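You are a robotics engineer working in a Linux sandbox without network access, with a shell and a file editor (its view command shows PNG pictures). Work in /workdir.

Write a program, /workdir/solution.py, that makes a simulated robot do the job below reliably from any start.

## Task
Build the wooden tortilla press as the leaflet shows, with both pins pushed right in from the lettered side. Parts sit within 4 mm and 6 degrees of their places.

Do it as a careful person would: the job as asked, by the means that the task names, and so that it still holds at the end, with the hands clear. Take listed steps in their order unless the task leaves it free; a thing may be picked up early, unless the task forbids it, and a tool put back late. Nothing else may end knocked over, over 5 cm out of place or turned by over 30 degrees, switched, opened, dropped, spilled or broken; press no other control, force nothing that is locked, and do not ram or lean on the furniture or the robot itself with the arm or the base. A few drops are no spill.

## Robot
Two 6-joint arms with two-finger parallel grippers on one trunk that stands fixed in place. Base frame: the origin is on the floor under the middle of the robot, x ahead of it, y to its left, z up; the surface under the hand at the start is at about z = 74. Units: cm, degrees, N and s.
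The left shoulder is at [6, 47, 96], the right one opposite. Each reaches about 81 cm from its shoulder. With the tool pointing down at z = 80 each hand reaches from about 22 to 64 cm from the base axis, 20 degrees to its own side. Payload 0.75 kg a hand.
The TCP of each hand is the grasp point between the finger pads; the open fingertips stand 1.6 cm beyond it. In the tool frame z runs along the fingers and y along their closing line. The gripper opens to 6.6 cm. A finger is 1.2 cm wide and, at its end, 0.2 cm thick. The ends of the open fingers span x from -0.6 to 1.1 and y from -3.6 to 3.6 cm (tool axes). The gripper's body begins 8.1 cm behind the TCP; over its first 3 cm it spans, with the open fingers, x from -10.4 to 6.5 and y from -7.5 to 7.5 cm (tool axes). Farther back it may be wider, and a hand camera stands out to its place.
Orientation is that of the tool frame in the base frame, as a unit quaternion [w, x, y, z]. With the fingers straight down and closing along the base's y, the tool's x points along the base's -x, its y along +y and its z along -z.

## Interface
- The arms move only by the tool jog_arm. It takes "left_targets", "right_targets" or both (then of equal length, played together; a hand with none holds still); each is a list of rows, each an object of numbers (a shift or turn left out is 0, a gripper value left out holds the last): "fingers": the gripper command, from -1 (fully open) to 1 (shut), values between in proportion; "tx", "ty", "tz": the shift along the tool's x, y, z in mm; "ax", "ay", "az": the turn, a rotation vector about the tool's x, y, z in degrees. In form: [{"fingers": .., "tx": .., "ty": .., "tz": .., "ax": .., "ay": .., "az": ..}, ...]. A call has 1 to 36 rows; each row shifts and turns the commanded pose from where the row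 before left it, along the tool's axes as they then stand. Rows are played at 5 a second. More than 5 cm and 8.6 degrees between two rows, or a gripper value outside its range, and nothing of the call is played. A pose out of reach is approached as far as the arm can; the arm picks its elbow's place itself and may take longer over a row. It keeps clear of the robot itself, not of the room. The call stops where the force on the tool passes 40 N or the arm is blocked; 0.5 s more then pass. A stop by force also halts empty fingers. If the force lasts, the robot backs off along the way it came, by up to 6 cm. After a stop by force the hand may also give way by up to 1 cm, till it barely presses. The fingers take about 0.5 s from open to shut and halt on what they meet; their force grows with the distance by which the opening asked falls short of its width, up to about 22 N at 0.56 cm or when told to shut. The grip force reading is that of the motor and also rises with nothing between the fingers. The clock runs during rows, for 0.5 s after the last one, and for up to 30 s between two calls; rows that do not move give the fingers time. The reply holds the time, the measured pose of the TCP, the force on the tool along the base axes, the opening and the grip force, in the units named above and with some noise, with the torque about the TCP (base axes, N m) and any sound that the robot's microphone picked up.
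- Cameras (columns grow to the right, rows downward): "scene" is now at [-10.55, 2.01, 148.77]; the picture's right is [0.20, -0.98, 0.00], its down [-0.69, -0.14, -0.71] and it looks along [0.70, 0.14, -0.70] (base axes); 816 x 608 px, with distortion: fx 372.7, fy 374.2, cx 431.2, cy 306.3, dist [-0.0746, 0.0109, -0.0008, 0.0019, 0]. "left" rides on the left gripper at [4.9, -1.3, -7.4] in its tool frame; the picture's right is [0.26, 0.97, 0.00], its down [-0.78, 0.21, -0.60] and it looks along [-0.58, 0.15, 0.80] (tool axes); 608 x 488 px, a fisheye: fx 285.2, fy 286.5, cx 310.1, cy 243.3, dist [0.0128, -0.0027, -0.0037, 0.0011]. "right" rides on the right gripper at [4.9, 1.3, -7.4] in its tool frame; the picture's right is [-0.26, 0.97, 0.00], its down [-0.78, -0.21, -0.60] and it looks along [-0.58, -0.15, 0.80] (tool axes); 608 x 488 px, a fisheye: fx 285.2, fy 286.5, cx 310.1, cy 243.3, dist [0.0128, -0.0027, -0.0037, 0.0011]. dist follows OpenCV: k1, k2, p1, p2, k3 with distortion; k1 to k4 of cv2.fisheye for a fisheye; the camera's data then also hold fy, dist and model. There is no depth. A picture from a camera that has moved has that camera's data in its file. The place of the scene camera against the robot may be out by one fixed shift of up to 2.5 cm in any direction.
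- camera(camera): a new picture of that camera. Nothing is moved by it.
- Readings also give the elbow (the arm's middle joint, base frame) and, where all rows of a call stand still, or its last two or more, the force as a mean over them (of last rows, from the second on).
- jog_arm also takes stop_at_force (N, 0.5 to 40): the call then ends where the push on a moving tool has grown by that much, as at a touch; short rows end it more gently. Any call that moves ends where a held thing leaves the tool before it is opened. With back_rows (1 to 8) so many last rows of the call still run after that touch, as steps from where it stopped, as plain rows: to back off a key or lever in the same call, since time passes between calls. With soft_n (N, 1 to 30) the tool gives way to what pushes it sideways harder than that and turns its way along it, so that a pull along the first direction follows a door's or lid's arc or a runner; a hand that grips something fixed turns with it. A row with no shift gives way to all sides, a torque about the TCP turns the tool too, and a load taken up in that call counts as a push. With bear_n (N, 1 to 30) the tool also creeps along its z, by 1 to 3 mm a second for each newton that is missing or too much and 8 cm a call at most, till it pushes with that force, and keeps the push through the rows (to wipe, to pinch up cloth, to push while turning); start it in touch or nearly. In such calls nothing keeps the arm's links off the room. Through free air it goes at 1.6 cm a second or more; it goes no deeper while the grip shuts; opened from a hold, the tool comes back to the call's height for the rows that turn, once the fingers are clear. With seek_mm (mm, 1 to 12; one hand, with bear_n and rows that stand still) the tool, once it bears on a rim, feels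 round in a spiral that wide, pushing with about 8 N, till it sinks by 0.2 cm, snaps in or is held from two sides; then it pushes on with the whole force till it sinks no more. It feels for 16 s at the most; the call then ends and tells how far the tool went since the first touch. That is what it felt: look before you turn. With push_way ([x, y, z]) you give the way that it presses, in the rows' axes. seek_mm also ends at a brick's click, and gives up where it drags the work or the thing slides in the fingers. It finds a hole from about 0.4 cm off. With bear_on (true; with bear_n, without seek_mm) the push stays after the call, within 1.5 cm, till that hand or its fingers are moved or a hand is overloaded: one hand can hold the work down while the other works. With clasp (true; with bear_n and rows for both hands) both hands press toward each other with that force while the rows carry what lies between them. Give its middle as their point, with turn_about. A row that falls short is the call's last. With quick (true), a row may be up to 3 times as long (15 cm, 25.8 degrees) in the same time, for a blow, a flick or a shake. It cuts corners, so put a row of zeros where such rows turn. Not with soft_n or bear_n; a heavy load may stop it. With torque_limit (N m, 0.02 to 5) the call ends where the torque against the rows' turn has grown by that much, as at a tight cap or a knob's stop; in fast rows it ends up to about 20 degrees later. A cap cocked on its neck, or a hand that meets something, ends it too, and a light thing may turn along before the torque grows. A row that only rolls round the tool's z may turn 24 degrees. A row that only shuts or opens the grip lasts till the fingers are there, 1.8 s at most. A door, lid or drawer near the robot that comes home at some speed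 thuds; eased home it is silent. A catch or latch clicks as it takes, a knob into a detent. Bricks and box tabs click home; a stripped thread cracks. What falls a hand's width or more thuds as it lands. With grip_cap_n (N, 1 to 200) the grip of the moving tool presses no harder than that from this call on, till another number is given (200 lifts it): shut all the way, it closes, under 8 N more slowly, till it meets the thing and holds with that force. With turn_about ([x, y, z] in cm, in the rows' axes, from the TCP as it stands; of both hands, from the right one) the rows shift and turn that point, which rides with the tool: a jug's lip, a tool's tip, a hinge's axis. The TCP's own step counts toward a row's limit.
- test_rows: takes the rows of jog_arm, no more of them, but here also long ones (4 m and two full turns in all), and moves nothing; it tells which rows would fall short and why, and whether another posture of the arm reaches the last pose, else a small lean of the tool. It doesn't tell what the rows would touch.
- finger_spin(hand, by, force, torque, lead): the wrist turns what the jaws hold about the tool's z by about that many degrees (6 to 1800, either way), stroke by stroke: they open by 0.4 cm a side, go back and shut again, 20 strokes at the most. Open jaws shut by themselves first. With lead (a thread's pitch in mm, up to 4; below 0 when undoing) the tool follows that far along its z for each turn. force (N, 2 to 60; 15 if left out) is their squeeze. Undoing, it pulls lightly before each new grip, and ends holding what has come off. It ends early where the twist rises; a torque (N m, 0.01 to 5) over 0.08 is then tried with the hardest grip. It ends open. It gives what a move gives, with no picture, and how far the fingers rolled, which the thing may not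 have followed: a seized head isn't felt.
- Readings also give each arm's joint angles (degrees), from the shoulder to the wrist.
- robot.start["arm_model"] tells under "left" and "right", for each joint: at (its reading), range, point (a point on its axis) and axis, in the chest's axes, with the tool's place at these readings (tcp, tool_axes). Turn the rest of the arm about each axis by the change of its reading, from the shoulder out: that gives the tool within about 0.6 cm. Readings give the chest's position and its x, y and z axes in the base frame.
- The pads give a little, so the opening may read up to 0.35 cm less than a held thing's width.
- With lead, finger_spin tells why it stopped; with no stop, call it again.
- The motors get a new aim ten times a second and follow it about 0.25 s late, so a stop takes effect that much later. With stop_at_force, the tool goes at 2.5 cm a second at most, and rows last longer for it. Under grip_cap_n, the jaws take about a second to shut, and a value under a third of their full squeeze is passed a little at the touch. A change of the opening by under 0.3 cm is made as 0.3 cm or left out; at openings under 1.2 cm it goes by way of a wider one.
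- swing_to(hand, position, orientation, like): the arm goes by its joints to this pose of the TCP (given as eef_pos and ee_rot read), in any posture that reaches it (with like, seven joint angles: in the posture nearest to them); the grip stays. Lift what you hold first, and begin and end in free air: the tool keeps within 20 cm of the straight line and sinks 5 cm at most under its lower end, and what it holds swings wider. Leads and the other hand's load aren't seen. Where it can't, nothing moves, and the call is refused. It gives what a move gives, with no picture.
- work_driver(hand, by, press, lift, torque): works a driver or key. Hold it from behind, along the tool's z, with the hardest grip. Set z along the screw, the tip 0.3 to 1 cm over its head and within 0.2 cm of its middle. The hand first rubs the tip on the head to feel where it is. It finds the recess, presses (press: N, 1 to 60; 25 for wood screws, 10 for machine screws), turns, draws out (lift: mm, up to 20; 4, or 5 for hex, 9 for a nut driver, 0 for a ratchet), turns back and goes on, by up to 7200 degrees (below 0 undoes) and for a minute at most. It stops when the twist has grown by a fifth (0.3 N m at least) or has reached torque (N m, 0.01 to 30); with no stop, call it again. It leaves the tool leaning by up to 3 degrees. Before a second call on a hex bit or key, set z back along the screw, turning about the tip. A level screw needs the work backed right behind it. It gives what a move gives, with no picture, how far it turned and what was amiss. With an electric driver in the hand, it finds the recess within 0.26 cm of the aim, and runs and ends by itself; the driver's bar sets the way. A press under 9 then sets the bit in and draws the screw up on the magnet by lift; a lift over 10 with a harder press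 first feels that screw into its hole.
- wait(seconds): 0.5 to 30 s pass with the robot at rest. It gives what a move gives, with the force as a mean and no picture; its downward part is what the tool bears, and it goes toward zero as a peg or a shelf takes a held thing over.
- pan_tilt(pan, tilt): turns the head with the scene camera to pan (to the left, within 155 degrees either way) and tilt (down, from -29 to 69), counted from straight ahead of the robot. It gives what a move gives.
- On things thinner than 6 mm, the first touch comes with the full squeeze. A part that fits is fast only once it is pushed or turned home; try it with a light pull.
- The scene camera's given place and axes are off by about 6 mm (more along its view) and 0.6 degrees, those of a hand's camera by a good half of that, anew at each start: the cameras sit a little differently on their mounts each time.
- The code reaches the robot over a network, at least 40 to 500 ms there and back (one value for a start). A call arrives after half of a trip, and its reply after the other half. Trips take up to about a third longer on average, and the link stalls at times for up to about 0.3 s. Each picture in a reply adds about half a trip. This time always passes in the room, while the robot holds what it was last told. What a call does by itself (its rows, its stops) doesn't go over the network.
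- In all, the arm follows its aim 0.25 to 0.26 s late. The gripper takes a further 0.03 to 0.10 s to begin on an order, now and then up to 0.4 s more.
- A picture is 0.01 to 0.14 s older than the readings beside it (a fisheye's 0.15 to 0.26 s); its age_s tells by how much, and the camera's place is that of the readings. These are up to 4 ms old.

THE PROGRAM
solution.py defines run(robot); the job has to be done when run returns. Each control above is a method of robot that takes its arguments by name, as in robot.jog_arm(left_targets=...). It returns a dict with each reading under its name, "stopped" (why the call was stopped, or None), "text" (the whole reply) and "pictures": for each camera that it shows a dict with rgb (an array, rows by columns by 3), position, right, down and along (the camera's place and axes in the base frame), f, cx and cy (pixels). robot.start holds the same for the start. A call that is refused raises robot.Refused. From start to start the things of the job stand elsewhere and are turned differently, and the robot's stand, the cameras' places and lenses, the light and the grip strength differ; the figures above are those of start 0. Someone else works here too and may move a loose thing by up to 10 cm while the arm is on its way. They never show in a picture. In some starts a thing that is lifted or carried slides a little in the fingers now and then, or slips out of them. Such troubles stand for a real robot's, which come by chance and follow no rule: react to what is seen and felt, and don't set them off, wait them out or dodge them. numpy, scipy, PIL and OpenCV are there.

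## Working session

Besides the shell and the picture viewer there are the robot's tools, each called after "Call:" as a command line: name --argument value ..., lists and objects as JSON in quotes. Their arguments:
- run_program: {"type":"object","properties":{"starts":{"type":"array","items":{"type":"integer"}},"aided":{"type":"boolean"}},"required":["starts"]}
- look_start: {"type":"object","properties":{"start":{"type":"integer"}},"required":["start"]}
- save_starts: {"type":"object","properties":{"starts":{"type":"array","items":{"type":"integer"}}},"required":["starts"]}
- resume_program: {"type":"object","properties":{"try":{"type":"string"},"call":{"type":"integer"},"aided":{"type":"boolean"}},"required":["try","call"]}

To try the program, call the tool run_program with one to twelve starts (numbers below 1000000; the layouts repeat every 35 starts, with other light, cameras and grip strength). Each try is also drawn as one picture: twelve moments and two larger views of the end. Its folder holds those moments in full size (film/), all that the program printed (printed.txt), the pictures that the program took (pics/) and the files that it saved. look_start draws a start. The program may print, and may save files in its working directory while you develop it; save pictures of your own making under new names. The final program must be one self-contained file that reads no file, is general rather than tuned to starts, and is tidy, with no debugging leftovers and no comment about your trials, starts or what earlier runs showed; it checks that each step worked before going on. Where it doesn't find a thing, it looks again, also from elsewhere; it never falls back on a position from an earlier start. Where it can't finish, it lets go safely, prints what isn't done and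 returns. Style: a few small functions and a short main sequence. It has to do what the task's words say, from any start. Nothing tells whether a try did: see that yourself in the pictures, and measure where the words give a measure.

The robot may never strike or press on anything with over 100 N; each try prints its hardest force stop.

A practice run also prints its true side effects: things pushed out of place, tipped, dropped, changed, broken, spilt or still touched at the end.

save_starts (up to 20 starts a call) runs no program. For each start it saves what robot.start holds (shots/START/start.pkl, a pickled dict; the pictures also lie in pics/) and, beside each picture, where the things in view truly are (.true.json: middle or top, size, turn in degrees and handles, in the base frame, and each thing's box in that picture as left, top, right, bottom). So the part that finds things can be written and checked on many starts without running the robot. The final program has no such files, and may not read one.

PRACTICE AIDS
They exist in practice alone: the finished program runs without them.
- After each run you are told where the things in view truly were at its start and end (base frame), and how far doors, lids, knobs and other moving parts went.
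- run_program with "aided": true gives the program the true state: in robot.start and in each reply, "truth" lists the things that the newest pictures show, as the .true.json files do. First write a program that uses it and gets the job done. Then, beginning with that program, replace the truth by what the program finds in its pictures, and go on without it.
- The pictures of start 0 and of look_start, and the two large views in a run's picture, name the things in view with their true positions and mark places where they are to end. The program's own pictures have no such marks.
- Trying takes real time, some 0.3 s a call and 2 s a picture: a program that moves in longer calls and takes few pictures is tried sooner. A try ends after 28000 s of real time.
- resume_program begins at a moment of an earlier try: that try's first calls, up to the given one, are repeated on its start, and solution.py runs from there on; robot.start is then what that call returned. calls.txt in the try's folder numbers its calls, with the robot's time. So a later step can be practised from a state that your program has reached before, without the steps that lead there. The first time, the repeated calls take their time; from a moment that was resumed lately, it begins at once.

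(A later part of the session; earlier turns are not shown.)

```bash
cd /workdir && cat src/a_geom.py src/d_arm.py
```

```text
"""Builds the wooden tortilla press: posts, plate, pin, lever, pin.

The parts are found by their colours and outlines, and a Kalman filter keeps their places
together with the errors of the arms and cameras. Units are cm and degrees; a pose is a
4 x 4 matrix, and most functions also take stacks of poses.
"""
import itertools

import cv2
import numpy as np
from numpy.linalg import inv, norm
from scipy.ndimage import grey_erosion, morphological_gradient, uniform_filter
from scipy.spatial.distance import cdist
from scipy.spatial.transform import Rotation

TABLE = 74.0
OPEN = 6.6


class Trouble(Exception):
    """A step did not go as planned."""


# ---------------------------------------------------------------- poses

def unit(v):
    return v / (norm(v, axis=-1, keepdims=True) + 1e-12)


def pose(at=(0, 0, 0), turn=(0, 0, 0)):
    at, turn = np.broadcast_arrays(np.array(at, float), np.array(turn, float))
    T = np.zeros(at.shape[:-1] + (4, 4))
    turned = Rotation.from_rotvec(turn.reshape(-1, 3).copy(), degrees=True)
    T[..., :3, :3] = turned.as_matrix().reshape(at.shape + (3,))
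    T[..., :3, 3], T[..., 3, 3] = at, 1
    return T


def pose6(v):
    return pose(v[..., :3], v[..., 3:])


def six(T):
    """Shift and rotation vector of a pose."""
    turn = Rotation.from_matrix(T[..., :3, :3].reshape(-1, 3, 3)).as_rotvec(degrees=True)
    return np.concatenate([T[..., :3, 3], turn.reshape(T.shape[:-2] + (3,))], -1)


def about(axis, degrees):
    return pose(turn=np.multiply.outer(degrees, np.eye(3)["xyz".index(axis)]))


def on_table(x, y, yaw):
    return pose(np.stack(np.broadcast_arrays(x, y, TABLE), -1)) @ about("z", yaw)


def bearing(way):
    return np.degrees(np.arctan2(way[..., 1], way[..., 0]))


def heading(T):
    return bearing(T[..., 0])


def raised(T, height):
    return pose((0, 0, height)) @ T


def flat(T):
    return on_table(T[0, 3], T[1, 3], heading(T))


def put(T, points):
    return np.asarray(points, float) @ np.swapaxes(T[..., :3, :3], -1, -2) + T[..., None, :3, 3]


def between(A, B):
    """Poses along the straight way from A to B."""
    step = six(inv(A) @ B)
    count = int(max(norm(step[:3]), norm(step[3:]) / 5)) + 1
    return A @ pose6(np.outer(np.arange(1, count + 1) / count, step))


def grid(*axes):
    return np.stack(np.meshgrid(*axes, indexing="ij"), -1).reshape(-1, len(axes))


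# ---------------------------------------------------------------- shapes

def loft(x0, x1, near, far=None):
    """A convex piece between two (y, z) sections."""
    return np.array([[(x0, *p) for p in near], [(x1, *p) for p in (near if far is None else far)]], float)


def box(x0, x1, y0, y1, z0, z1):
    return loft(x0, x1, [(y0, z0), (y1, z0), (y1, z1), (y0, z1)])


def disc(radius, z, corners=20):
    angle = np.arange(corners) * 2 * np.pi / corners
    return np.c_[radius * np.cos(angle), z + radius * np.sin(angle)]


def lathe(z, *profile):
    """Round pieces along x at height z, from (x, radius) pairs."""
    return [loft(x0, x1, disc(r0, z), disc(r1, z)) for (x0, r0), (x1, r1) in zip(profile, profile[1:])]


def bore(x, z, half_width):
    """The two rims of a pin hole."""
    return [(np.array([(x + a, s * half_width, b) for a, b in disc(0.69, z, 16)]), np.array([0.0, s, 0]))
            for s in (-1, 1)]


class Shape:
    """A solid of convex pieces, with points spread along its edges."""
    SHARP, ROUND, RIM = range(3)

    def __init__(self, tone, pieces, rims=(), bevel=0.0, step=0.35, smooth=False):
        self.tone, self.bevel, self.smooth = tone, bevel, smooth
        self.pieces = [p.reshape(-1, 3) for p in pieces]
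        self.corners = np.vstack(self.pieces)
        self.middle, self.top = (self.corners.min(0) + self.corners.max(0)) / 2, self.corners[:, 2].max()
        self.planes = np.tile([0, 0, 0, -1.0], (len(pieces), max(p.shape[1] for p in pieces) + 2, 1))
        edges = [(a, b, out, out, self.RIM) for rim, out in rims for a, b in zip(rim, np.roll(rim, -1, 0))]
        for planes, (A, B) in zip(self.planes, pieces):
            n, A2, B2 = len(A), np.roll(A, -1, 0), np.roll(B, -1, 0)
            caps = [np.cross(C[1] - C[0], C[2] - C[0]) for C in (A, B)]
            out, on = unit(np.vstack([np.cross(A2 - A, B - A), *caps])), np.vstack([A, A[0], B[0]])
            out *= np.sign(((on - (A + B).mean(0) / 2) * out).sum(1))[:, None]
            planes[:n + 2] = np.c_[out, -(out * on).sum(1)]
            for i in range(n):
                edges += [(A[i], A2[i], out[i], out[n], self.SHARP), (B[i], B2[i], out[i], out[n + 1], self.SHARP),
                          (A[i], B[i], out[(i - 1) % n], out[i], self.ROUND if n > 8 else self.SHARP)]
        self.spread_points(edges, step)

    def spread_points(self, edges, step):
        """Samples the edges and drops the seams between pieces."""
        counts = [max(1, round(norm(e[1] - e[0]) / step)) for e in edges]
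        a, b, face1, face2, kind = (np.repeat(v, counts, 0) for v in map(np.array, zip(*edges)))
        points = a + (b - a) * np.concatenate([(np.arange(c) + 0.5) / c for c in counts])[:, None]
        along = unit(b - a)
        fill = np.mean([self.inside(points + 0.02 * (np.cos(t) * face1 + np.sin(t) * np.cross(along, face1)))
                        for t in (np.arange(24) + 0.5) * np.pi / 12], 0)
        keep = (kind == self.RIM) | np.where(kind == self.ROUND, fill < 0.55, (abs(fill - 0.5) > 0.1) & (fill < 0.9))
        self.points, self.along, self.face1, self.face2, self.kind, self.hollow = (
            v[keep] for v in (points, along, face1, face2, kind, fill > 0.55))

    def inside(self, points):
        return ((self.planes[..., :3] @ points.T + self.planes[..., 3:]).max(1) < 0).any(0)

    def hides(self, eye, points, shrink=0.02):
        """Which points lie behind the solid, seen from the eye."""
        rate = self.planes[..., :3] @ (points - eye).T
        rate = np.where(abs(rate) < 1e-9, 1e-9, rate)
        t = -(self.planes[..., :3] @ eye + self.planes[..., 3] + shrink)[..., None] / rate
        return (np.where(rate < 0, t, 0).max(1).clip(0) < np.where(rate > 0, t, 1).min(1).clip(None, 1)).any(0)

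    def seen(self, eye):
        """The edge points that the eye sees: places, directions, outward ways, and which are on the contour."""
        ray = unit(eye - self.points)
        lit1, lit2 = (self.face1 * ray).sum(1), (self.face2 * ray).sum(1)
        sharp, contour = self.kind == self.SHARP, (lit1 * lit2 < 0) & ~self.hollow
        ok = np.where(self.kind == self.ROUND, contour, np.maximum(lit1, lit2) > 0.12) | self.hollow & sharp
        ok[ok] = ~self.hides(eye, self.points[ok])
        corner = (self.face1 + self.face2) / (1 + (self.face1 * self.face2).sum(1))[:, None]
        out = unit(np.cross(self.along, ray))
        out *= np.where((corner * out).sum(1) < 0, -1, 1)[:, None]
        if self.smooth:
            ok[ok] = ~self.hides(eye, eye + 3 * (self.points + 0.04 * out - eye)[ok], 0)
        rounding = (np.where(contour[:, None], out, unit(corner)) - corner) * (sharp & ~self.hollow)[:, None]
        return (self.points + self.bevel * rounding)[ok], self.along[ok], out[ok], contour[ok]


def base_shape():
    pieces = [box(-12, 12, -8.5, 8.5, 0, 1.2), box(-8.2, 8.2, -8.5, 8.5, 1.2, 2.8)]
    for x0, x1 in (-12, -8.2), (8.2, 12):
        pieces.append(loft(x0, x1, [(-1.45, 1.2), (1.45, 1.2), (1.95, 2.8), (-1.95, 2.8)]))
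        pieces += [loft(x0, x1, [(s * 4.85, 1.2), (s * 8.5, 1.2), (s * 8.5, 2.8), (s * 4.35, 2.8)]) for s in (-1, 1)]
    return Shape("dark", pieces, bevel=0.1)


def post_shape(height):
    foot = loft(-1.6, 1.6, [(-1.6, 0), (1.6, 0), (1.1, 1.6), (-1.1, 1.6)])
    return Shape("light", [foot, box(-1.6, 1.6, -1.1, 1.1, 1.6, height)], bore(0, height - 2, 1.1), 0.04, 0.25)


def finger_shape(opening, sections):
    """Both fingers in the tool frame, from sections (z, x from, x to, thickness)."""
    pieces = []
    for s in -1, 1:
        rings = [[(x, s * (opening / 2 + y), z) for x, y in ((x0, 0), (x1, 0), (x1, thick), (x0, thick))]
                 for z, x0, x1, thick in sections]
        pieces += [np.array(pair) for pair in zip(rings, rings[1:])]
    return Shape("black", pieces, step=0.25)


FINGER = [(1.58, -0.11, 0.89, 0.09), (-2, -0.73, 1.83, 0.92), (-4, -1.2, 2.6, 3.6), (-8, -2, 2.6, 3.6)]
GRIPPER = Shape("black", [box(-4, 6.5, -7.5, 7.5, -12, -7), box(-4, 4, -4, 4, -24, -12)], step=9)
SHAPES = {
    "base": base_shape(),
    "short post": post_shape(7.3),
    "tall post": post_shape(10.1),
    "plate": Shape("dark", [box(-8, 8, -8, 8, 0, 2.2), box(-11.4, 6, -1.95, 1.95, 2.2, 5.2)],
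                   bore(-9.8, 3.7, 1.95), 0.12),
    "lever": Shape("light", [box(-5.55, 12.95, -1.95, 1.95, 0, 2.6)]
                   + lathe(1.3, (-12.95, 1), (-12.6, 1.25), (-7.2, 1.05), (-5.55, 1.2)), bore(11.35, 1.3, 1.95), 0.03),
    "pin": Shape("dark", lathe(0, (-2, 0.85), (-1.75, 1.09), (0, 1.09)) + lathe(0, (0, 0.6), (8.6, 0.6), (9.3, 0.28)),
                 step=0.25, smooth=True),
    "pin rest": Shape("light", [box(-5.5, 5.5, -3, 3, 0, 1.6)]),
    "leaflet": Shape("grey", [np.array([[(x, y, z) for x, z in ((0, 0), (0.3, 0), (13.7, 26.5), (13.4, 26.5))]
                                         for y in (-21, 21)], float)], step=1),
}
RESTS = {kind: [np.eye(4)] for kind in SHAPES} | {
    "pin": [pose((0, 0, 2.2)), pose((0, 0, 1.1), (0, 3.4, 0))],
    "lever": [np.eye(4), pose((0, 1.3, 1.95), (90, 0, 0))],
    **{kind: [np.eye(4), pose((0, 0, 1.6), (0, 90, 0)), pose((0, 0, 1.6), (90 + tilt, 0, 0))]
       for kind, tilt in (("short post", 3.9), ("tall post", 2.8))}}
HOLES = {"short post": (0, 0, 5.3), "tall post": (0, 0, 8.1), "plate": (-9.8, 0, 3.7), "lever": (11.35, 0, 1.3)}
PLAY = {"short post": (0.12, 0.08, 0.03, 1, 0.5, 1.2), "tall post": (0.12, 0.08, 0.03, 1, 0.5, 1.2),
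        "plate": (0.12, 0.1, 0.01, 0.05, 0.05, 1), "lever": (0.15, 0.15, 0.01, 0.05, 0.05, 1.2),
        "pin": (0.1, 0.2, 0.05, 0.6, 0.6, 0.6)}
MASS = {"plate": 0.46, "lever": 0.14, "tall post": 0.045, "short post": 0.035, "pin": 0.015}


# ---------------------------------------------------------------- arms

UPPER, FORE, HAND, BEND = 30.6, 30.0, 20.0, 11.23
LIMITS = np.array([[-170, -80, 12, -170, 5, -173], [170, 81, 160, 170, 124, 173]])
DOWN = about("y", 180)


def forward(side, q):
    """The tool's pose for waist, shoulder, elbow, roll, pitch and spin."""
    T = pose((6, 47 * side, 96))
    for length, axis, angle in zip((0, 0, UPPER, FORE, 0, HAND), "zyyzyz", np.moveaxis(q, -1, 0)):
        T = T @ pose((0, 0, length)) @ about(axis, angle)
    return T


def backward(side, T):
    """The joints for a tool pose; the elbow is straight where the pose is out of reach."""
    x, y, z = np.moveaxis(T[..., :3, 3] - HAND * T[..., :3, 2] - (6, 47 * side, 96), -1, 0)
    elbow = np.arccos(np.clip((x * x + y * y + z * z - UPPER ** 2 - FORE ** 2) / (2 * UPPER * FORE), -1, 1))
    shoulder = np.arctan2(np.hypot(x, y), z) - np.arctan2(FORE * np.sin(elbow), UPPER + FORE * np.cos(elbow))
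    waist, shoulder, elbow = np.degrees([np.arctan2(y, x), shoulder, elbow])
    R = about("y", -shoulder - elbow) @ about("z", -waist) @ T
    wrist = [np.arctan2(R[..., 1, 2], R[..., 0, 2]), np.arccos(R[..., 2, 2].clip(-1, 1)),
             np.arctan2(R[..., 2, 1], -R[..., 2, 0])]
    return np.stack([waist, shoulder, elbow, *np.degrees(wrist)], -1)


def radii(q):
    """How far out the elbow, the wrist and the tool are."""
    _, shoulder, elbow, roll, pitch, _ = np.radians(np.moveaxis(q, -1, 0))
    hand = np.sin(shoulder + elbow) * np.cos(pitch) + np.cos(shoulder + elbow) * np.sin(pitch) * np.cos(roll)
    return np.cumsum([UPPER * np.sin(shoulder), FORE * np.sin(shoulder + elbow), HAND * hand], 0)


def strain(q, mass=0.0):
    """A cost that grows toward the limits of the joints and of the shoulder's strength, and is infinite beyond."""
    elbow, wrist, tool = radii(q)
    moment = 0.9 * (elbow + wrist) + (0.4 + mass) * tool
    room = np.stack([q[..., 2] - 14, 150 - q[..., 2], 80 - q[..., 1], 110 - abs(q[..., 3]),
                     q[..., 4] - 12, 118 - q[..., 4], 168 - abs(q[..., 5]), 1.3 * (122 - moment)], -1)
    return np.where(room.min(-1) > 0, (np.clip(1 - room / 22, 0, 1) ** 2).sum(-1), np.inf)


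def hand_points(opening):
    """Points on the outside of the gripper, in the tool frame."""
    fingers = [(x, s * (opening / 2 + y), z) for s in (-1, 1) for z in np.linspace(1.6, -8, 9)
               for x in (0.17 * z - 0.4, 0.4, 1.3 - 0.25 * max(z, -5)) for y in (0, min(1.1 - 0.55 * z, 3.8))]
    body = grid(np.linspace(-10.4, 6.5, 9), np.linspace(-7.5, 7.5, 8), [-8.1])
    back = grid([-10.4, -2, 6.5], [-7.5, -2.5, 2.5, 7.5], [-11.1, -14])
    return np.vstack([fingers, body, back])


def clearance(some, others):
    """The least gap between two sets of points with radii."""
    return (cdist(some[0], others[0]) - some[1][:, None] - others[1]).min()


class Arm:
    """One arm with its camera. Poses are the true ones, as far as the filter knows them."""
    SLACK = np.array([0.06, 0.06, 0.06, 0.15, 0.15, 0.15])

    def __init__(self, world, name):
        self.world, self.robot, self.belief, self.name = world, world.robot, world.belief, name
        self.side = 1 if name == "left" else -1
        self.offsets = self.belief.block([1, 0.8, 0.85, 2.4, 1.7, 2.2])
        self.skew = self.belief.block([0.15, 0.15, 0.2, 0.35, 0.35, 0.3])
        self.slack = self.belief.block(self.SLACK)
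        self.drift, self.bias, self.load = np.zeros(6), np.zeros((2, 6)), None
        self.mass, self.origin, self.shut = 0.0, None, False
        self.read(self.robot.start)
        self.aim, self.unsure = self.q - self.lag(self.q), True
        self.find_mount(Picture(self.robot.start["pictures"][name]))

    def read(self, reply):
        self.posture = list(map(float, reply[self.name + "_joint angles"]))
        q = np.delete(self.posture, 2)
        q = q * [-self.side, 1, 1, -self.side, 1, -self.side] + [0, BEND, -BEND, 0, 0, 0]
        places = forward(self.side, q + np.vstack([np.zeros(6), 0.1 * np.eye(6)]))[:, :3, 3]
        J = (places[1:] - places[0]).T / 0.1
        self.q = q + J.T @ np.linalg.solve(J @ J.T + 0.2 * np.eye(3), reply[self.name + "_eef_pos"] - places[0])
        self.opening, self.time = reply[self.name + "_gripper_width"], reply["time"]

    def find_mount(self, picture):
        """Finds the camera's place on the gripper from the fingertips in a picture."""
        self.table_colour = picture.table_colour
        T = inv(picture.pose) @ forward(self.side, self.q)
        prior = np.diag(np.square([0.3, 0.3, 0.4, 0.05, 0.05, 0.05]))
        score, error, _ = fit(picture, finger_shape(self.opening, FINGER[:2]), T, prior)
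        dbg.log(self.name, "mount", score, error)  #D
        self.mount = inv(T @ pose(error[:3] * (score > 0.7)))

    def pose(self, x=None):
        x = self.belief.x if x is None else x
        return forward(self.side, self.q + x[..., self.offsets]) @ pose6(x[..., self.skew] + x[..., self.slack])

    def joints(self, T):
        """The readings at which the tool is at T."""
        x = self.belief.x
        return backward(self.side, T @ inv(pose6(x[self.skew] + x[self.slack]))) - x[self.offsets]

    def other(self):
        return self.world.arms[self.side > 0]

    def solids(self, T):
        """What the hand hides things with, at the tool pose T."""
        return [(finger_shape(min(self.opening + 0.55, OPEN), FINGER), T), (GRIPPER, T)]

    def look(self):
        picture = Picture(dbg.truth(self.robot.camera(camera=self.name))["pictures"][self.name], self.table_colour)
        other = self.other().solids(inv(self.pose() @ self.mount) @ self.other().pose())
        return View(self.world, picture, lambda x: self.pose(x) @ self.mount, self.solids(inv(self.mount))[:1] + other)

    def lag(self, q):
        """Reading less command of each joint: friction and sag, for the way in which it last went."""
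        upper, fore = np.sin(np.radians([q[1], q[1] + q[2]]))
        rising = [-0.12, -0.1 + 0.36 * upper + 0.22 * fore, 0.15, -0.15, -0.17, -0.1] + self.bias[1]
        falling = [0.13, 0.22 + 1.44 * upper + 0.96 * fore, 0.68, 0.12, 0.27, 0.1] + self.bias[0]
        elbow, _, tool = radii(q)
        sag = self.mass * np.array([0, 0.045 * tool, 0.05 * (tool - elbow), 0, 0, 0])
        return falling + (rising - falling) * (self.drift + 1) / 2 + sag

    def play(self, rows, free=True):
        slack = self.SLACK * (1 if free and self.mass < 0.3 else 2.5)
        rows = dbg.drop(self, rows)  #D
        for start in range(0, len(rows), 36):
            reply = self.robot.jog_arm(**{self.name + "_targets": rows[start:start + 36]})
            before = self.q
            self.read(reply)
            self.belief.fade(self.slack, slack, 0.93 * np.exp(-abs(self.q - before).max() / 25))
            dbg.moved(self, reply)  #D
            if reply["stopped"]:
                self.aim, self.unsure = self.q, True
                raise Trouble(f"the {self.name} arm was stopped: {reply['stopped']}")
        dbg.dropped(self)  #D

    def follow(self, way, speed, free=True):
        """Goes through these joint readings, at most speed cm a row, and makes up for the joints' lag."""
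        way = np.vstack([self.q, way.clip(*LIMITS)])
        tools = forward(self.side, way)
        steps = six(inv(tools[:-1]) @ tools[1:])
        lengths = np.maximum(norm(steps[:, :3], axis=1), abs(np.diff(way, axis=0)).max(1) / 2) + 1e-6
        marks = np.r_[0, np.cumsum(lengths)]
        ramp = np.arange(1, int(marks[-1] / speed + 0.7 * min(marks[-1], 4)) + 2)
        pace = np.cumsum(np.minimum(np.minimum(ramp, ramp[::-1]), 3))
        rows, last = [], self.q
        for q in np.array([np.interp(pace / pace[-1] * marks[-1], marks, joint) for joint in way.T]).T:
            self.drift = np.clip(self.drift + (q - last) / 0.08, -1, 1)
            last, before, self.aim = q, forward(self.side, self.aim), q - self.lag(q)
            step = six(inv(before) @ forward(self.side, self.aim))
            parts = int(max(norm(step[:3]) / 4.8, norm(step[3:]) / 8.3)) + 1
            stops = before @ pose6(np.outer(np.arange(parts + 1) / parts, step))
            rows += [dict(zip(("tx", "ty", "tz", "ax", "ay", "az"), map(float, row * (10, 10, 10, 1, 1, 1))))
                     for row in six(inv(stops[:-1]) @ stops[1:])]
        self.play(rows + [{"tx": 0.0}], free)
        dbg.followed(self, last, free)  #D
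        if abs(self.q - last).max() > 6:
            self.aim = (self.q - self.lag(self.q)).clip(*LIMITS)
            self.swing()
            raise Trouble(f"the {self.name} arm did not get there")
        if free:
            self.bias += np.array([self.drift == -1, self.drift == 1]) * 0.4 * np.clip(self.q - last, -1, 1)

    def trace(self, *poses):
        """Joint readings along straight ways through these poses; a joint stays at its limit and never spins round."""
        tools = np.vstack([poses[:1], *map(between, poses, poses[1:])])
        return np.unwrap(self.joints(tools), period=360, axis=0).clip(*LIMITS)

    def slide(self, *poses, speed=1.0, free=True):
        self.follow(self.trace(self.pose(), *poses)[1:], speed, free)

    def reach(self, T, within=0.12, point=(0, 0, 0), tries=5, free=True):
        """A straight move, repeated till a point of the tool is this near its place."""
        for _ in range(tries):
            self.slide(T, free=free)
            miss = norm(put(T, [point]) - put(self.pose(), [point]))
            dbg.log("    reach", miss)  #D
            if miss < within:
                return

    def hull(self):
        """Points on the gripper and on what it holds."""
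        points = hand_points(self.opening)
        if self.load is None:
            return points
        shape = self.load.shape
        return np.vstack([points, put(inv(self.pose()) @ self.load.pose(), [*shape.points[::6], *shape.corners])])

    def route(self, T):
        """Joint readings that lead up, over what is in the way and down to T, and their gap to the other arm."""
        here, hull, relief = self.pose(), self.hull(), self.world.relief(1.5, self.load)
        routes, other = [], self.other().outside(self.other().q)
        for drawn_in in np.outer([0, 1, 2], [0, -10, 18, 0, -8, 0]):
            for level in np.arange(min(here[2, 3], T[2, 3], 118), 120, 1.5):
                up, down = (self.trace(P, raised(P, max(level - P[2, 3], 0))) for P in (here, T))
                across = np.linspace(up[-1], down[-1], 40) + np.outer(np.sin(np.linspace(0, np.pi, 40)), drawn_in)
                if relief.gap(forward(self.side, across.clip(*LIMITS) + self.belief.x[self.offsets]), hull).min() > 1:
                    break
            way = np.vstack([up[1:], across, down[::-1]])
            routes.append((way, clearance(self.outside(way[::3]), other)))
            if routes[-1][1] > 3:
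                break
        return max(routes, key=lambda route: route[1])

    def travel(self, T):
        self.follow(self.route(T)[0], 3.5 if self.load is None else 2.5)

    def outside(self, q):
        """Points on the hand and inside the wrist and forearm for these readings, and the arm's radius at each."""
        q = np.reshape(q, (-1, 6)) + self.belief.x[self.offsets]
        tools, hand = forward(self.side, q), np.vstack([hand_points(OPEN), (0, 0, -15)])
        elbow = put(pose((6, 47 * self.side, 96)) @ about("z", q[:, 0]) @ about("y", q[:, 1]), [(0, 0, UPPER)])
        wrist = put(tools, [(0, 0, -HAND)])
        points = np.concatenate([put(tools, hand), wrist + np.linspace(0, 1, 7)[:, None] * (elbow - wrist)], 1)
        return points.reshape(-1, 3), np.tile(np.r_[np.zeros(len(hand) - 1), np.full(8, 4.0)], len(q))

    def grip(self, opening):
        self.shut = opening == 0
        self.play([{"fingers": float(np.clip(1 - 2 * opening / OPEN, -1, 1))}, {"tx": 0.0}])

    def bear(self, load):
        """Takes on a load or none; the arm bends a little differently then."""
        mass = MASS[load.kind] if load else 0.0
        self.belief.loosen(self.slack, 8 * (mass - self.mass) * self.SLACK)
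        self.load, self.mass = load, mass

    def holds(self):
        """Whether the load is still between the fingers."""
        if self.load:
            self.grip(0)
        return self.load is not None and self.opening > 1.5

    def swing(self):
        """Swings to the aim, near as it is, so that the commanded pose is known for certain."""
        aim = forward(self.side, self.aim)
        turn = np.roll(Rotation.from_matrix(aim[:3, :3]).as_quat(), 1)
        self.read(self.robot.swing_to(hand=self.name, position=aim[:3, 3].tolist(), orientation=turn.tolist(),
                                      like=self.posture))
        self.bias[:], self.unsure = 0, False

    def park(self):
        """Goes out of the way."""
        T = pose((30, 55 * self.side, 105)) @ DOWN
        if norm(self.pose()[:3, 3] - T[:3, 3]) > 4:
            self.travel(T)
        if self.unsure:
            self.swing()
```

```bash
cd /workdir && cat src/b_vision.py src/c_world.py src/e_survey.py
```

```text
# ---------------------------------------------------------------- pictures

def sample(image, pixels):
    count = pixels.size // 2
    rows = np.resize(pixels.astype(np.float32), (count // 512 + 1, 512, 2))
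    values = cv2.remap(image, rows, None, cv2.INTER_LINEAR, borderMode=cv2.BORDER_REPLICATE)
    return values.reshape(-1, *image.shape[2:])[:count].reshape(pixels.shape[:-1] + image.shape[2:])


def step_up(x):
    return 0.5 + 0.5 * np.tanh(x)


class Picture:
    """A picture with its lens, and maps of the tones that the things have against the table's colour."""

    def __init__(self, data, table_colour=None):
        self.data, self.size = data, np.array(data["rgb"].shape[1::-1])
        self.pose = pose(data["position"])
        self.pose[:3, :3] = Rotation.from_matrix(np.c_[data["right"], data["down"], data["along"]]).as_matrix()
        rgb = cv2.GaussianBlur(data["rgb"].astype(np.float32), (0, 0), 0.6)
        self.colours = rgb @ np.float32([[1 / 3, 2, 0], [1 / 3, -2, 2], [1 / 3, 0, -2]])
        logs = np.log(cv2.GaussianBlur(rgb, (0, 0), 0.6) + 4) @ np.float32([[1, 0, 0], [-1, 1, 1], [0, -1, 0]])
        self.table_colour = self.find_table_colour(logs) if table_colour is None else table_colour
        red, yellow, bright = np.moveaxis(logs - self.table_colour, -1, 0)
        wood, dark = step_up((red + yellow - 0.24) / 0.08), step_up((red - yellow - 0.06) / 0.06)
        grey = (1 - wood) * step_up((red + yellow + 0.3) / 0.04) * step_up((bright + 0.9) / 0.1)
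        paper, black = step_up((-red - yellow - 0.08) / 0.03), step_up((-bright - 1.1) / 0.2)
        self.cream = bright - 3 * red
        self.tones = {"dark": wood * np.maximum(dark, black), "light": wood * (1 - dark),
                      "grey": grey * (0.7 + 0.3 * paper), "black": (1 - wood) * black}

    def find_table_colour(self, logs):
        points = put(inv(self.pose), grid(np.arange(36, 64), np.arange(-35, 45), [TABLE]))
        values = sample(logs, self.pixels(points[self.shows(points)]))
        return np.median(values[values[:, 2] > np.percentile(values[:, 2], 65)], 0)

    def pixels(self, points):
        """Where points (camera frame) lie in the picture."""
        k, (x, y, z) = self.data["dist"], np.moveaxis(points, -1, 0)
        if self.data["model"] == "fisheye":
            r = np.hypot(x, y) + 1e-9
            angle = np.arctan2(r, z)
            scale = angle * np.polyval([*k[3::-1], 1], angle ** 2) / r
            u, v = x * scale, y * scale
        else:
            x, y = x / z, y / z
            r2 = x * x + y * y
            scale = np.polyval([k[4], k[1], k[0], 1], r2) + 2 * (k[2] * y + k[3] * x)
            u, v = x * scale + k[3] * r2, y * scale + k[2] * r2
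        return np.stack([u * self.data["f"] + self.data["cx"], v * self.data["fy"] + self.data["cy"]], -1)

    def shows(self, points, others=()):
        """Which points are in the picture and not behind the other (shape, pose) pairs."""
        pixels = self.pixels(points)
        ok = ((pixels > 4) & (pixels < self.size - 5)).all(-1) & (points[..., 2] > 0.5 * norm(points, axis=-1))
        for shape, T in others:
            ok[ok] = ~shape.hides(inv(T)[:3, 3], put(inv(T), points[ok]), -0.1)
        return ok

    def outline(self, shape, T, others):
        """The visible edge points of a shape at T: pixels, normals, and pixels moved per cm and degree."""
        points, along, _, contour = shape.seen(inv(T)[:3, 3])
        ok = self.shows(put(T, points), others)
        if shape.tone == "black":
            ok &= contour & (points[:, 2] > FINGER[1][0] + 0.05)
        points, along = points[ok], along[ok]
        pixels = self.pixels(put(T, points))
        rates = np.stack([self.pixels(put(T, points + 1e-3 * e)) - pixels for e in np.eye(3)], -1) / 1e-3
        normals = unit(np.einsum("nij,nj->ni", rates, along))[:, ::-1] * (1, -1)
        shift = np.einsum("ni,nij->nj", normals, rates)
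        return pixels, normals, np.c_[shift, np.radians(np.cross(points, shift))]

    def edges_near(self, pixels, normals, reach):
        """Offsets and strengths of the colour steps along each normal."""
        steps = np.arange(-reach - 1, reach + 1.01, 0.5)
        line, side = pixels[:, None] + steps[:, None] * normals[:, None], normals[:, None, ::-1] * (1.2, -1.2)
        colours = sum(sample(self.colours, line + s * side) for s in (-1, 0, 1)) / 3
        slope = norm(colours[:, 2:] - colours[:, :-2], axis=2)
        a, b, c = slope[:, :-2], slope[:, 1:-1], slope[:, 2:]
        strength = np.clip(b / (0.15 * colours[:, 2:-2, 0] + 4) - 0.15, 0, 1) ** 1.5
        return steps[2:-2] + 0.25 * np.clip((a - c) / (a - 2 * b + c - 1e-6), -1, 1), strength * (b > a) * (b >= c)

    def blank(self, shape, T):
        """Takes a thing that is known off the map of its tone."""
        for piece in shape.pieces:
            corners = cv2.convexHull(np.int32(self.pixels(put(T, piece)).round()))
            cv2.fillConvexPoly(self.tones[shape.tone], corners, 0)

    def contrast(self, shape, poses, others=(), band=4.0):
        """For poses near the first one: how well the shape's tone ends at its contour (1 at best)."""
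        eye = inv(poses[0])[:3, 3]
        points, _, out, contour = shape.seen(eye)
        out = out * band / self.data["f"] * norm(points - eye, axis=1)[:, None]
        ok = contour & self.shows(put(poses[0], points), others)
        ok[ok] = ~shape.hides(eye, (eye + 3 * (points + out - eye))[ok])
        ok = np.flatnonzero(ok)[::ok.sum() // 70 + 1]
        if len(ok) < 6:
            return np.zeros(len(poses))
        inner, outer = (sample(self.tones[shape.tone], self.pixels(put(poses, (points + s * out)[ok])))
                        for s in (-1, 1))
        return (inner - outer).mean(1)


def snap(picture, shape, T, prior, others, error, spreads):
    """Draws a shape's edges onto the picture's. Gives the score, the error of T and its covariance."""
    weight = inv(prior)
    for spread in spreads:
        pixels, normals, rates = picture.outline(shape, T @ pose6(error), others)
        if len(pixels) < 15:
            return 0.0, error, prior
        offsets, strengths = picture.edges_near(pixels, normals, int(2.5 * spread + 1))
        step = np.zeros(6)
        for _ in range(5):
            misses = offsets - (rates @ step)[:, None]
            shares = strengths * np.exp(-0.5 * (misses / spread) ** 2)
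            shares /= shares.sum(1, keepdims=True) + 0.05
            information = rates.T @ (rates * shares.sum(1)[:, None]) / (2 * spread ** 2) + weight
            pull = rates.T @ (shares * misses).sum(1) / (2 * spread ** 2) - weight @ (error + step)
            step += np.linalg.solve(information, pull)
        error = six(pose6(error) @ pose6(step))
    return shares.sum(1).mean() - 0.002 * error @ weight @ error, error, inv(information)


def fit(picture, shape, T, prior, others=(), wide=True):
    """The best match of a shape that is expected at T (camera frame) with this covariance."""
    rates = picture.outline(shape, T, others)[2]
    doubt = np.sqrt(np.einsum("ni,ij,nj->", rates, prior, rates) / max(len(rates), 1))
    seeds = np.zeros((1, 6))
    if wide and doubt > 3.5:
        random, root = np.random.default_rng(0), np.linalg.cholesky(prior).T
        for scale, band, keep in (1.2, 6, 40), (0.3, 4, 20), (0.1, 3, 4):
            draws = seeds[random.integers(len(seeds), size=1500)] + scale * random.normal(size=(1500, 6)) @ root
            scores = picture.contrast(shape, T @ pose6(np.vstack([np.zeros(6), draws])), others, band)[1:]
            seeds = draws[np.argsort(0.003 * ((draws @ inv(root)) ** 2).sum(1) - scores)[:keep]]
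        spans, axes = np.linalg.eigh(prior[:3, :3])
        line = np.outer(np.linspace(-2, 2, 10), np.r_[axes[:, 2], 0, 0, 0]) * np.sqrt(spans[2])
        seeds = np.vstack([np.zeros(6), seeds, line[:10 * (spans[2] > 5 * spans[1])]])
    tries = [snap(picture, shape, T, prior, others, seed, spreads) for i, seed in enumerate(seeds)
             for spreads in ((2.5, 1.5, 1), (6, 4, 2.5, 1.5, 1))[:2 if i < 2 else 1]]
    return snap(picture, shape, T, prior, others, max(tries, key=lambda t: t[0])[1], (1, 0.8))


# ---------------------------------------------------------------- what is where

class Belief:
    """A Kalman filter over small errors, six numbers to a block."""

    def __init__(self):
        self.x, self.P = np.zeros(0), np.zeros((0, 0))

    def block(self, sigma):
        self.x, self.P = np.pad(self.x, (0, 6)), np.pad(self.P, (0, 6))
        block = slice(len(self.x) - 6, len(self.x))
        self.loosen(block, sigma)
        return block

    def loosen(self, block, sigma):
        self.P[block, block] += np.diag(np.square(sigma))

    def fade(self, block, sigma, keep=0.0):
        """Forgets all but a share of what is known about a block."""
        self.x[block] *= keep
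        self.P[block] *= keep
        self.P[:, block] *= keep
        self.loosen(block, np.multiply(sigma, np.sqrt(1 - keep ** 2)))

    def expect(self, pose_of):
        """A pose that depends on the state, its Jacobian and its covariance."""
        T = pose_of(self.x)
        J = six(inv(T) @ pose_of(self.x + 1e-3 * np.eye(len(self.x)))).T / 1e-3
        return T, J, J @ self.P @ J.T + np.diag(np.square([0.02] * 3 + [0.1] * 3))

    def learn(self, J, prior, error, covariance):
        gain = self.P @ J.T @ inv(prior)
        self.x += gain @ error
        self.P += gain @ (covariance - prior) @ gain.T


def lying(shift, turn):
    """The doubt about a thing that rests on a level surface."""
    return np.array([shift, shift, 0.003, 0.02, 0.02, turn])


ANYHOW = np.array([1, 1, 1, 7, 7, 7])


class Thing:
    """A thing that is on the table, on another thing or in a hand."""

    def __init__(self, belief, kind):
        self.belief, self.kind, self.shape = belief, kind, SHAPES[kind]
        self.block = belief.block(np.zeros(6))
        self.carrier = self.anchor = self.pivot = None
        self.lost, self.dropped, self.faint, self.misses = True, False, False, 0.0

    def settle(self, T, sigma, carrier=None, pivot=None):
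        """Takes the thing to be at T; its doubt is about the pivot, in the carrier's axes."""
        self.carrier, self.anchor = carrier, T if carrier is None else inv(carrier.pose()) @ T
        self.pivot = pose(self.anchor[:3, 3] if pivot is None else pivot)
        self.belief.fade(self.block, sigma)
        self.lost, self.misses = False, 0.0

    def drop(self, T):
        """Takes the thing to have fallen from T, so that it may lie anyhow."""
        self.settle(T, lying(1, 5))
        self.lost = self.dropped = True

    def loosen(self, sigma):
        self.belief.loosen(self.block, sigma)

    def jog(self):
        """Allows for a touch, which may shift a part within the play of its seat."""
        self.belief.fade(self.block, PLAY[self.kind], 0.8)

    def pose(self, x=None):
        x = self.belief.x if x is None else x
        T = self.pivot @ pose6(x[..., self.block]) @ inv(self.pivot) @ self.anchor
        return T if self.carrier is None else self.carrier.pose(x) @ T

    def fallen(self):
        return "post" in self.kind and self.pose()[2, 2] < 0.7

    def slides(self):
        """Whether it is a big part that lies flat on the table."""
        return self.kind in DRAGS and self.pose()[2, 2] > 0.997 and self.pose()[2, 3] < TABLE + 0.7

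    def pieces(self):
        """The room that the thing takes up, as convex pieces."""
        steps = [box(0.5 * z - 0.5, 20, -21, 21, 0, z).reshape(-1, 3) for z in np.arange(1.5, 28, 1.5)]
        T = self.pose()
        return [put(T, piece) for piece in (steps if self.kind == "leaflet" else self.shape.pieces)]


class View:
    """A picture in which things can be measured; eye_of gives the camera's pose for a state."""

    def __init__(self, world, picture, eye_of, screens=()):
        self.world, self.picture, self.eye_of, self.screens = world, picture, eye_of, list(screens)
        dbg.view(self)  #D

    def eye(self):
        return self.eye_of(self.world.belief.x)

    def others(self, *without):
        to_eye = inv(self.eye())
        return self.screens + [(t.shape, to_eye @ t.pose()) for t in self.world.known() if t not in without]

    def edges_seen(self, thing):
        """For each edge point of a thing that faces the camera, whether it shows."""
        T = inv(self.eye()) @ thing.pose()
        return self.picture.shows(put(T, thing.shape.seen(inv(T)[:3, 3])[0]), self.others(thing))

    def measure(self, thing, *doubts, enough=0.7, wide=True, moved=None):
        """Fits a thing, with each doubt about it or about the moved thing till it fits well; learns from a good fit."""
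        belief, before, fits = self.world.belief, self.world.belief.P, []
        for doubt in doubts or [np.zeros(6)]:
            belief.P = before.copy()
            (moved or thing).loosen(doubt)
            T, J, prior = belief.expect(lambda x: inv(self.eye_of(x)) @ thing.pose(x))
            score, error, covariance = fit(self.picture, thing.shape, T, prior, self.others(thing), wide)
            dbg.fitted(self, thing, T, error, covariance, score, enough)  #D
            fits.append((score - 0.03 * len(fits), belief.P, J, prior, error, covariance))
            if score > 0.8:
                break
        score, loosened, *result = max(fits, key=lambda f: f[0])
        belief.P = loosened if score > enough else before
        thing.misses = max(thing.misses + self.edges_seen(thing).sum() * (0.55 - score), 0)
        if score > enough:
            belief.learn(*result)
        return bool(score > enough)


class Relief:
    """A height map of convex pieces on the table, widened by a margin."""
    CELL, CORNER, CELLS = 0.25, np.array([0, -90]), (440, 720)
    PLATFORM = box(0, 19, -89, 89, 0, 83).reshape(-1, 3)

    def __init__(self, pieces, margin):
        self.map = np.full(self.CELLS, TABLE, np.float32)
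        for piece in sorted([self.PLATFORM, *pieces], key=lambda p: p[:, 2].max()):
            hull = cv2.convexHull(np.int32((piece[:, :2] - self.CORNER) / self.CELL)[:, ::-1].copy())
            cv2.fillConvexPoly(self.map, hull, piece[:, 2].max() + margin / 2)
        size = 2 * round(margin / self.CELL) + 1
        self.map = cv2.dilate(self.map, cv2.getStructuringElement(cv2.MORPH_ELLIPSE, (size, size)))

    def height(self, points):
        cells = np.clip(np.int32((points[..., :2] - self.CORNER) / self.CELL), 0, np.subtract(self.CELLS, 1))
        return self.map[cells[..., 0], cells[..., 1]]

    def gap(self, poses, points):
        """How far the lowest of the points stays above the map, for each pose."""
        batches = np.array_split(poses.reshape(-1, 4, 4), poses.size * len(points) // 1000000 + 1)
        gaps = [(placed[..., 2] - self.height(placed)).min(-1) for placed in (put(T, points) for T in batches)]
        return np.concatenate(gaps).reshape(poses.shape[:-2])


# ---------------------------------------------------------------- the table as a whole

def pieces_of(things):
    return [piece for thing in things for piece in thing.pieces()]


def find_table(picture):
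    """The nearest and the farthest corner of the part of the table top that matters."""
    xs, ys = np.arange(20, 92), np.arange(-80, 85)
    points = put(inv(picture.pose), grid(xs, ys, [TABLE]))
    grey = (sample(picture.tones["grey"], picture.pixels(points)) > 0.45) & picture.shows(points)
    grey = cv2.morphologyEx(np.uint8(grey).reshape(len(xs), -1), cv2.MORPH_OPEN, np.ones((4, 4)))
    patches = cv2.connectedComponentsWithStats(grey)[2][1:]
    y, x, width, depth, _ = patches[patches[:, 4].argmax()]
    return np.array([[xs[x], ys[y]], [xs[x] + depth, ys[y] + width]])


class World:
    RANK = {"base": 3, "plate": 2, "lever": 2, "tall post": 1, "short post": 1}

    def __init__(self, robot):
        self.robot, self.belief, self.seats = robot, Belief(), make_seats()
        self.arms = [Arm(self, "left"), Arm(self, "right")]
        self.things = [Thing(self.belief, kind) for kind in (
            "base", "leaflet", "pin rest", "plate", "lever", *["tall post", "short post", "pin"] * 2)]
        self.base, self.site, self.table, self.lettered, self.inspected = self.things[0], None, None, 0.0, False
        self.head = self.belief.block([1.5, 1.5, 1.5, 0.5, 0.5, 0.5])

    def look(self, pan):
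        """A view from the scene camera."""
        self.robot.pan_tilt(pan=pan, tilt=42)
        picture = Picture(dbg.truth(self.robot.camera(camera="scene"))["pictures"]["scene"])
        self.belief.loosen(self.head, [0.1, 0.1, 0.1, 0.05, 0.05, 0.05])
        if self.table is None:
            self.table = find_table(picture)
        return View(self, picture, lambda x: pose(x[..., self.head][..., :3]) @ picture.pose
                    @ pose(turn=x[..., self.head][..., 3:]))

    def known(self):
        return [t for t in self.things if not t.lost and not getattr(t.carrier, "lost", False)]

    def loose(self, kind=None):
        """The parts of a kind that lie on the table; without a kind, all that may be cleared away."""
        return [t for t in self.known() if t.carrier is None and (t.kind == kind if kind else t.kind in self.RANK)]

    def seated(self):
        return [seat.part for seat in self.seats if seat.part]

    def obstacles(self, thing):
        """What must not be moved to make way for a thing."""
        return [t for t in self.known() if t is not thing and t.carrier is None
                and self.RANK.get(t.kind, 9) >= self.RANK.get(thing.kind, 0)]

    def work_room(self, margin):
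        """The room that the base takes up at its site, and that the posts need at its ends."""
        return [put(self.site, box(-x, x, -y, y, 0, 3).reshape(-1, 3)) for x, y in np.add([(12, 8.5), (17, 5)], margin)]

    def relief(self, margin, *without):
        return Relief(pieces_of(t for t in self.known() if t not in without), margin)

    def reliefs(self, *without):
        return [self.relief(margin, *without) for margin in (0.25, 1.5)]

    def fixed_reliefs(self, *without):
        """The reliefs of the things that are never cleared away."""
        return self.reliefs(*self.loose(), *self.seated(), *without)


def candidates(view, thing, rest):
    """The spots at which a thing, lying in this way on the table or on the base, best matches its tone."""
    picture, shape, world, to_eye = view.picture, thing.shape, view.world, inv(view.eye())
    step, middle, found = {"pin": 0.5, "leaflet": 2}.get(thing.kind, 1), put(rest, [shape.middle])[0], []
    cells = grid(*(np.arange(*ends, step) for ends in world.table.T + [(2, 0), (4, -4)]), [0.0])
    cells[:, 2] = Relief(pieces_of(t for t in world.known() if t is world.base), 0).height(cells) + middle[2]
    middles = put(to_eye, cells)
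    ok = sample(cv2.blur(picture.tones[shape.tone], (5, 5)), picture.pixels(middles)) > 0.3
    ok[ok] = picture.shows(middles[ok], view.others(thing))
    for tile in np.unique(cells[ok] // 15, axis=0):
        here = ok & (cells // 15 == tile).all(1)
        band = 0.9 * step * picture.data["f"] / norm(middles[here][0])
        for yaw in range(-36, 37 if thing.kind == "leaflet" else 324, 12):
            poses = pose(cells[here], (0, 0, yaw)) @ pose(-middle) @ rest
            scores = picture.contrast(shape, to_eye @ poses, band=band)
            found.append((scores.max(), poses[scores.argmax()]))
    return [T for _, T in sorted(found, key=lambda f: -f[0])[:10]]


def tumbles(world, thing, count=400):
    """Poses in which a dropped thing may have come to rest on or against others, near where it fell."""
    shape, T, big, random = thing.shape, thing.pose(), thing.kind in DRAGS, np.random.default_rng()
    fall, scatter = (*put(T, [shape.middle])[0, :2], heading(T)), (3.5, 3.5, 15 if big else 90)
    places, rests = on_table(*random.normal(fall, scatter, (count, 3)).T), RESTS[thing.kind][not big:]
    rests = random.choice([pose(-put(rest, [shape.middle])[0]) @ rest for rest in rests], count)
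    poses = places[:, None] @ pose(turn=grid(*[np.arange(-45, 46, 7.5)] * 2, [0])) @ rests[:, None]
    cloud = grid(*np.linspace(shape.corners.min(0) + 0.01, shape.corners.max(0) - 0.01, 11).T)
    gaps = world.relief(0).gap(poses, cloud[shape.inside(cloud)])
    return pose(np.outer(-gaps.max(1), (0, 0, 1))) @ poses[range(count), gaps.argmax(1)]


def match(view, thing, T, shape, doubt=lying(0.8, 8), spreads=(2.5, 1.5, 1)):
    """Draws a shape onto the picture from a thing's rough pose: how well edges and tone then fit, and its pose."""
    to_eye, others, axes = inv(view.eye()), view.others(thing), np.kron(np.eye(2), T[:3, :3])
    prior = axes.T @ np.diag(np.square(doubt)) @ axes
    edges, error, _ = snap(view.picture, shape, to_eye @ T, prior, others, np.zeros(6), spreads)
    T = T @ pose6(error)
    tone = view.picture.contrast(shape, (to_eye @ T)[None], others, 2)[0]
    return (edges + tone) / 2, T, edges, tone


def mistaken(view, thing, T):
    """Whether a post of the other length fits better, with its foot or its top at the same spot of the picture."""
    if "post" not in thing.kind:
        return False
    rival = SHAPES["tall post" if thing.kind == "short post" else "short post"]
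    top, rival_top = put(T, [(0, 0, thing.shape.top), (0, 0, rival.top)])
    ray = top - view.eye()[:3, 3]
    shift = top - rival_top + ray * (rival_top - top)[2] / ray[2]
    best = max(match(view, thing, U, rival)[0] for U in (T, pose(shift) @ T))
    dbg.log("      rival", thing.kind, best, "own", match(view, thing, T, thing.shape)[0])  #D
    return best > max(match(view, thing, T, thing.shape)[0] + 0.06, 0.6)


def find(view, thing, enough):
    """Searches the whole table for a thing. A spot where it has just been missed is left to another view to judge."""
    thing.dropped and dbg.dump(view, thing)  #D
    found = [(score - 0.05 * min(i, 1), T, lying(5, 10)) for i, rest in enumerate(RESTS[thing.kind])
             for score, T, _, _ in (match(view, thing, T, thing.shape) for T in candidates(view, thing, rest))]
    if thing.dropped and all(score < enough for score, _, _ in found):
        matches = [match(view, thing, T, thing.shape, ANYHOW * 0.7, (4, 2, 1)) for T in tumbles(view.world, thing)]
        found += [(0.85 * edges + 0.15 * tone + 0.03, T, ANYHOW) for _, T, edges, tone in matches]
    dbg.found(view, thing, found)  #D
    missed, thing.misses = thing.misses > 15, 0.0
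    for score, T, doubt in sorted(found, key=lambda f: -f[0]):
        if score > enough * (0.6 if thing.kind == "leaflet" else 1) and not mistaken(view, thing, T):
            if not missed or norm(put(T - thing.pose(), [thing.shape.middle])) > 2:
                turned = thing.kind == "base" and thing.anchor is not None and T[:3, 0] @ thing.pose()[:3, 0] < 0
                thing.settle(T @ about("z", 180 * turned), doubt)
                thing.lost = not view.measure(thing, enough=0.3, wide=False)
            return


def lettering(view):
    """How much more the base's -y side looks lettered than its +y side: the label is paler than the wood."""
    T, evidence = inv(view.eye()) @ view.world.base.pose(), 0
    for side in -1, 1:
        spots = grid(np.arange(-11, 11.1, 0.5), [8.52 * side], [0.8, 1.2, 1.6, 2.0])
        points = put(T, spots)
        shown = view.picture.shows(points, view.others(view.world.base))
        cream = sample(view.picture.cream, view.picture.pixels(points))
        label, ends = cream[shown & (abs(spots[:, 0]) < 6)], cream[shown & (abs(spots[:, 0]) > 7)]
        if len(label) > 30 and len(ends) > 20 and unit(-points.mean(0)) @ T[:3, 1] * side > 0.25:
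            paler = np.percentile(label, 60) - np.percentile(ends, 60)
            dbg.log("  label", side, paler, unit(-points.mean(0)) @ T[:3, 1] * side)  #D
            evidence -= side * np.clip(paler - 0.36, -0.3, 0.3)
    return evidence
```

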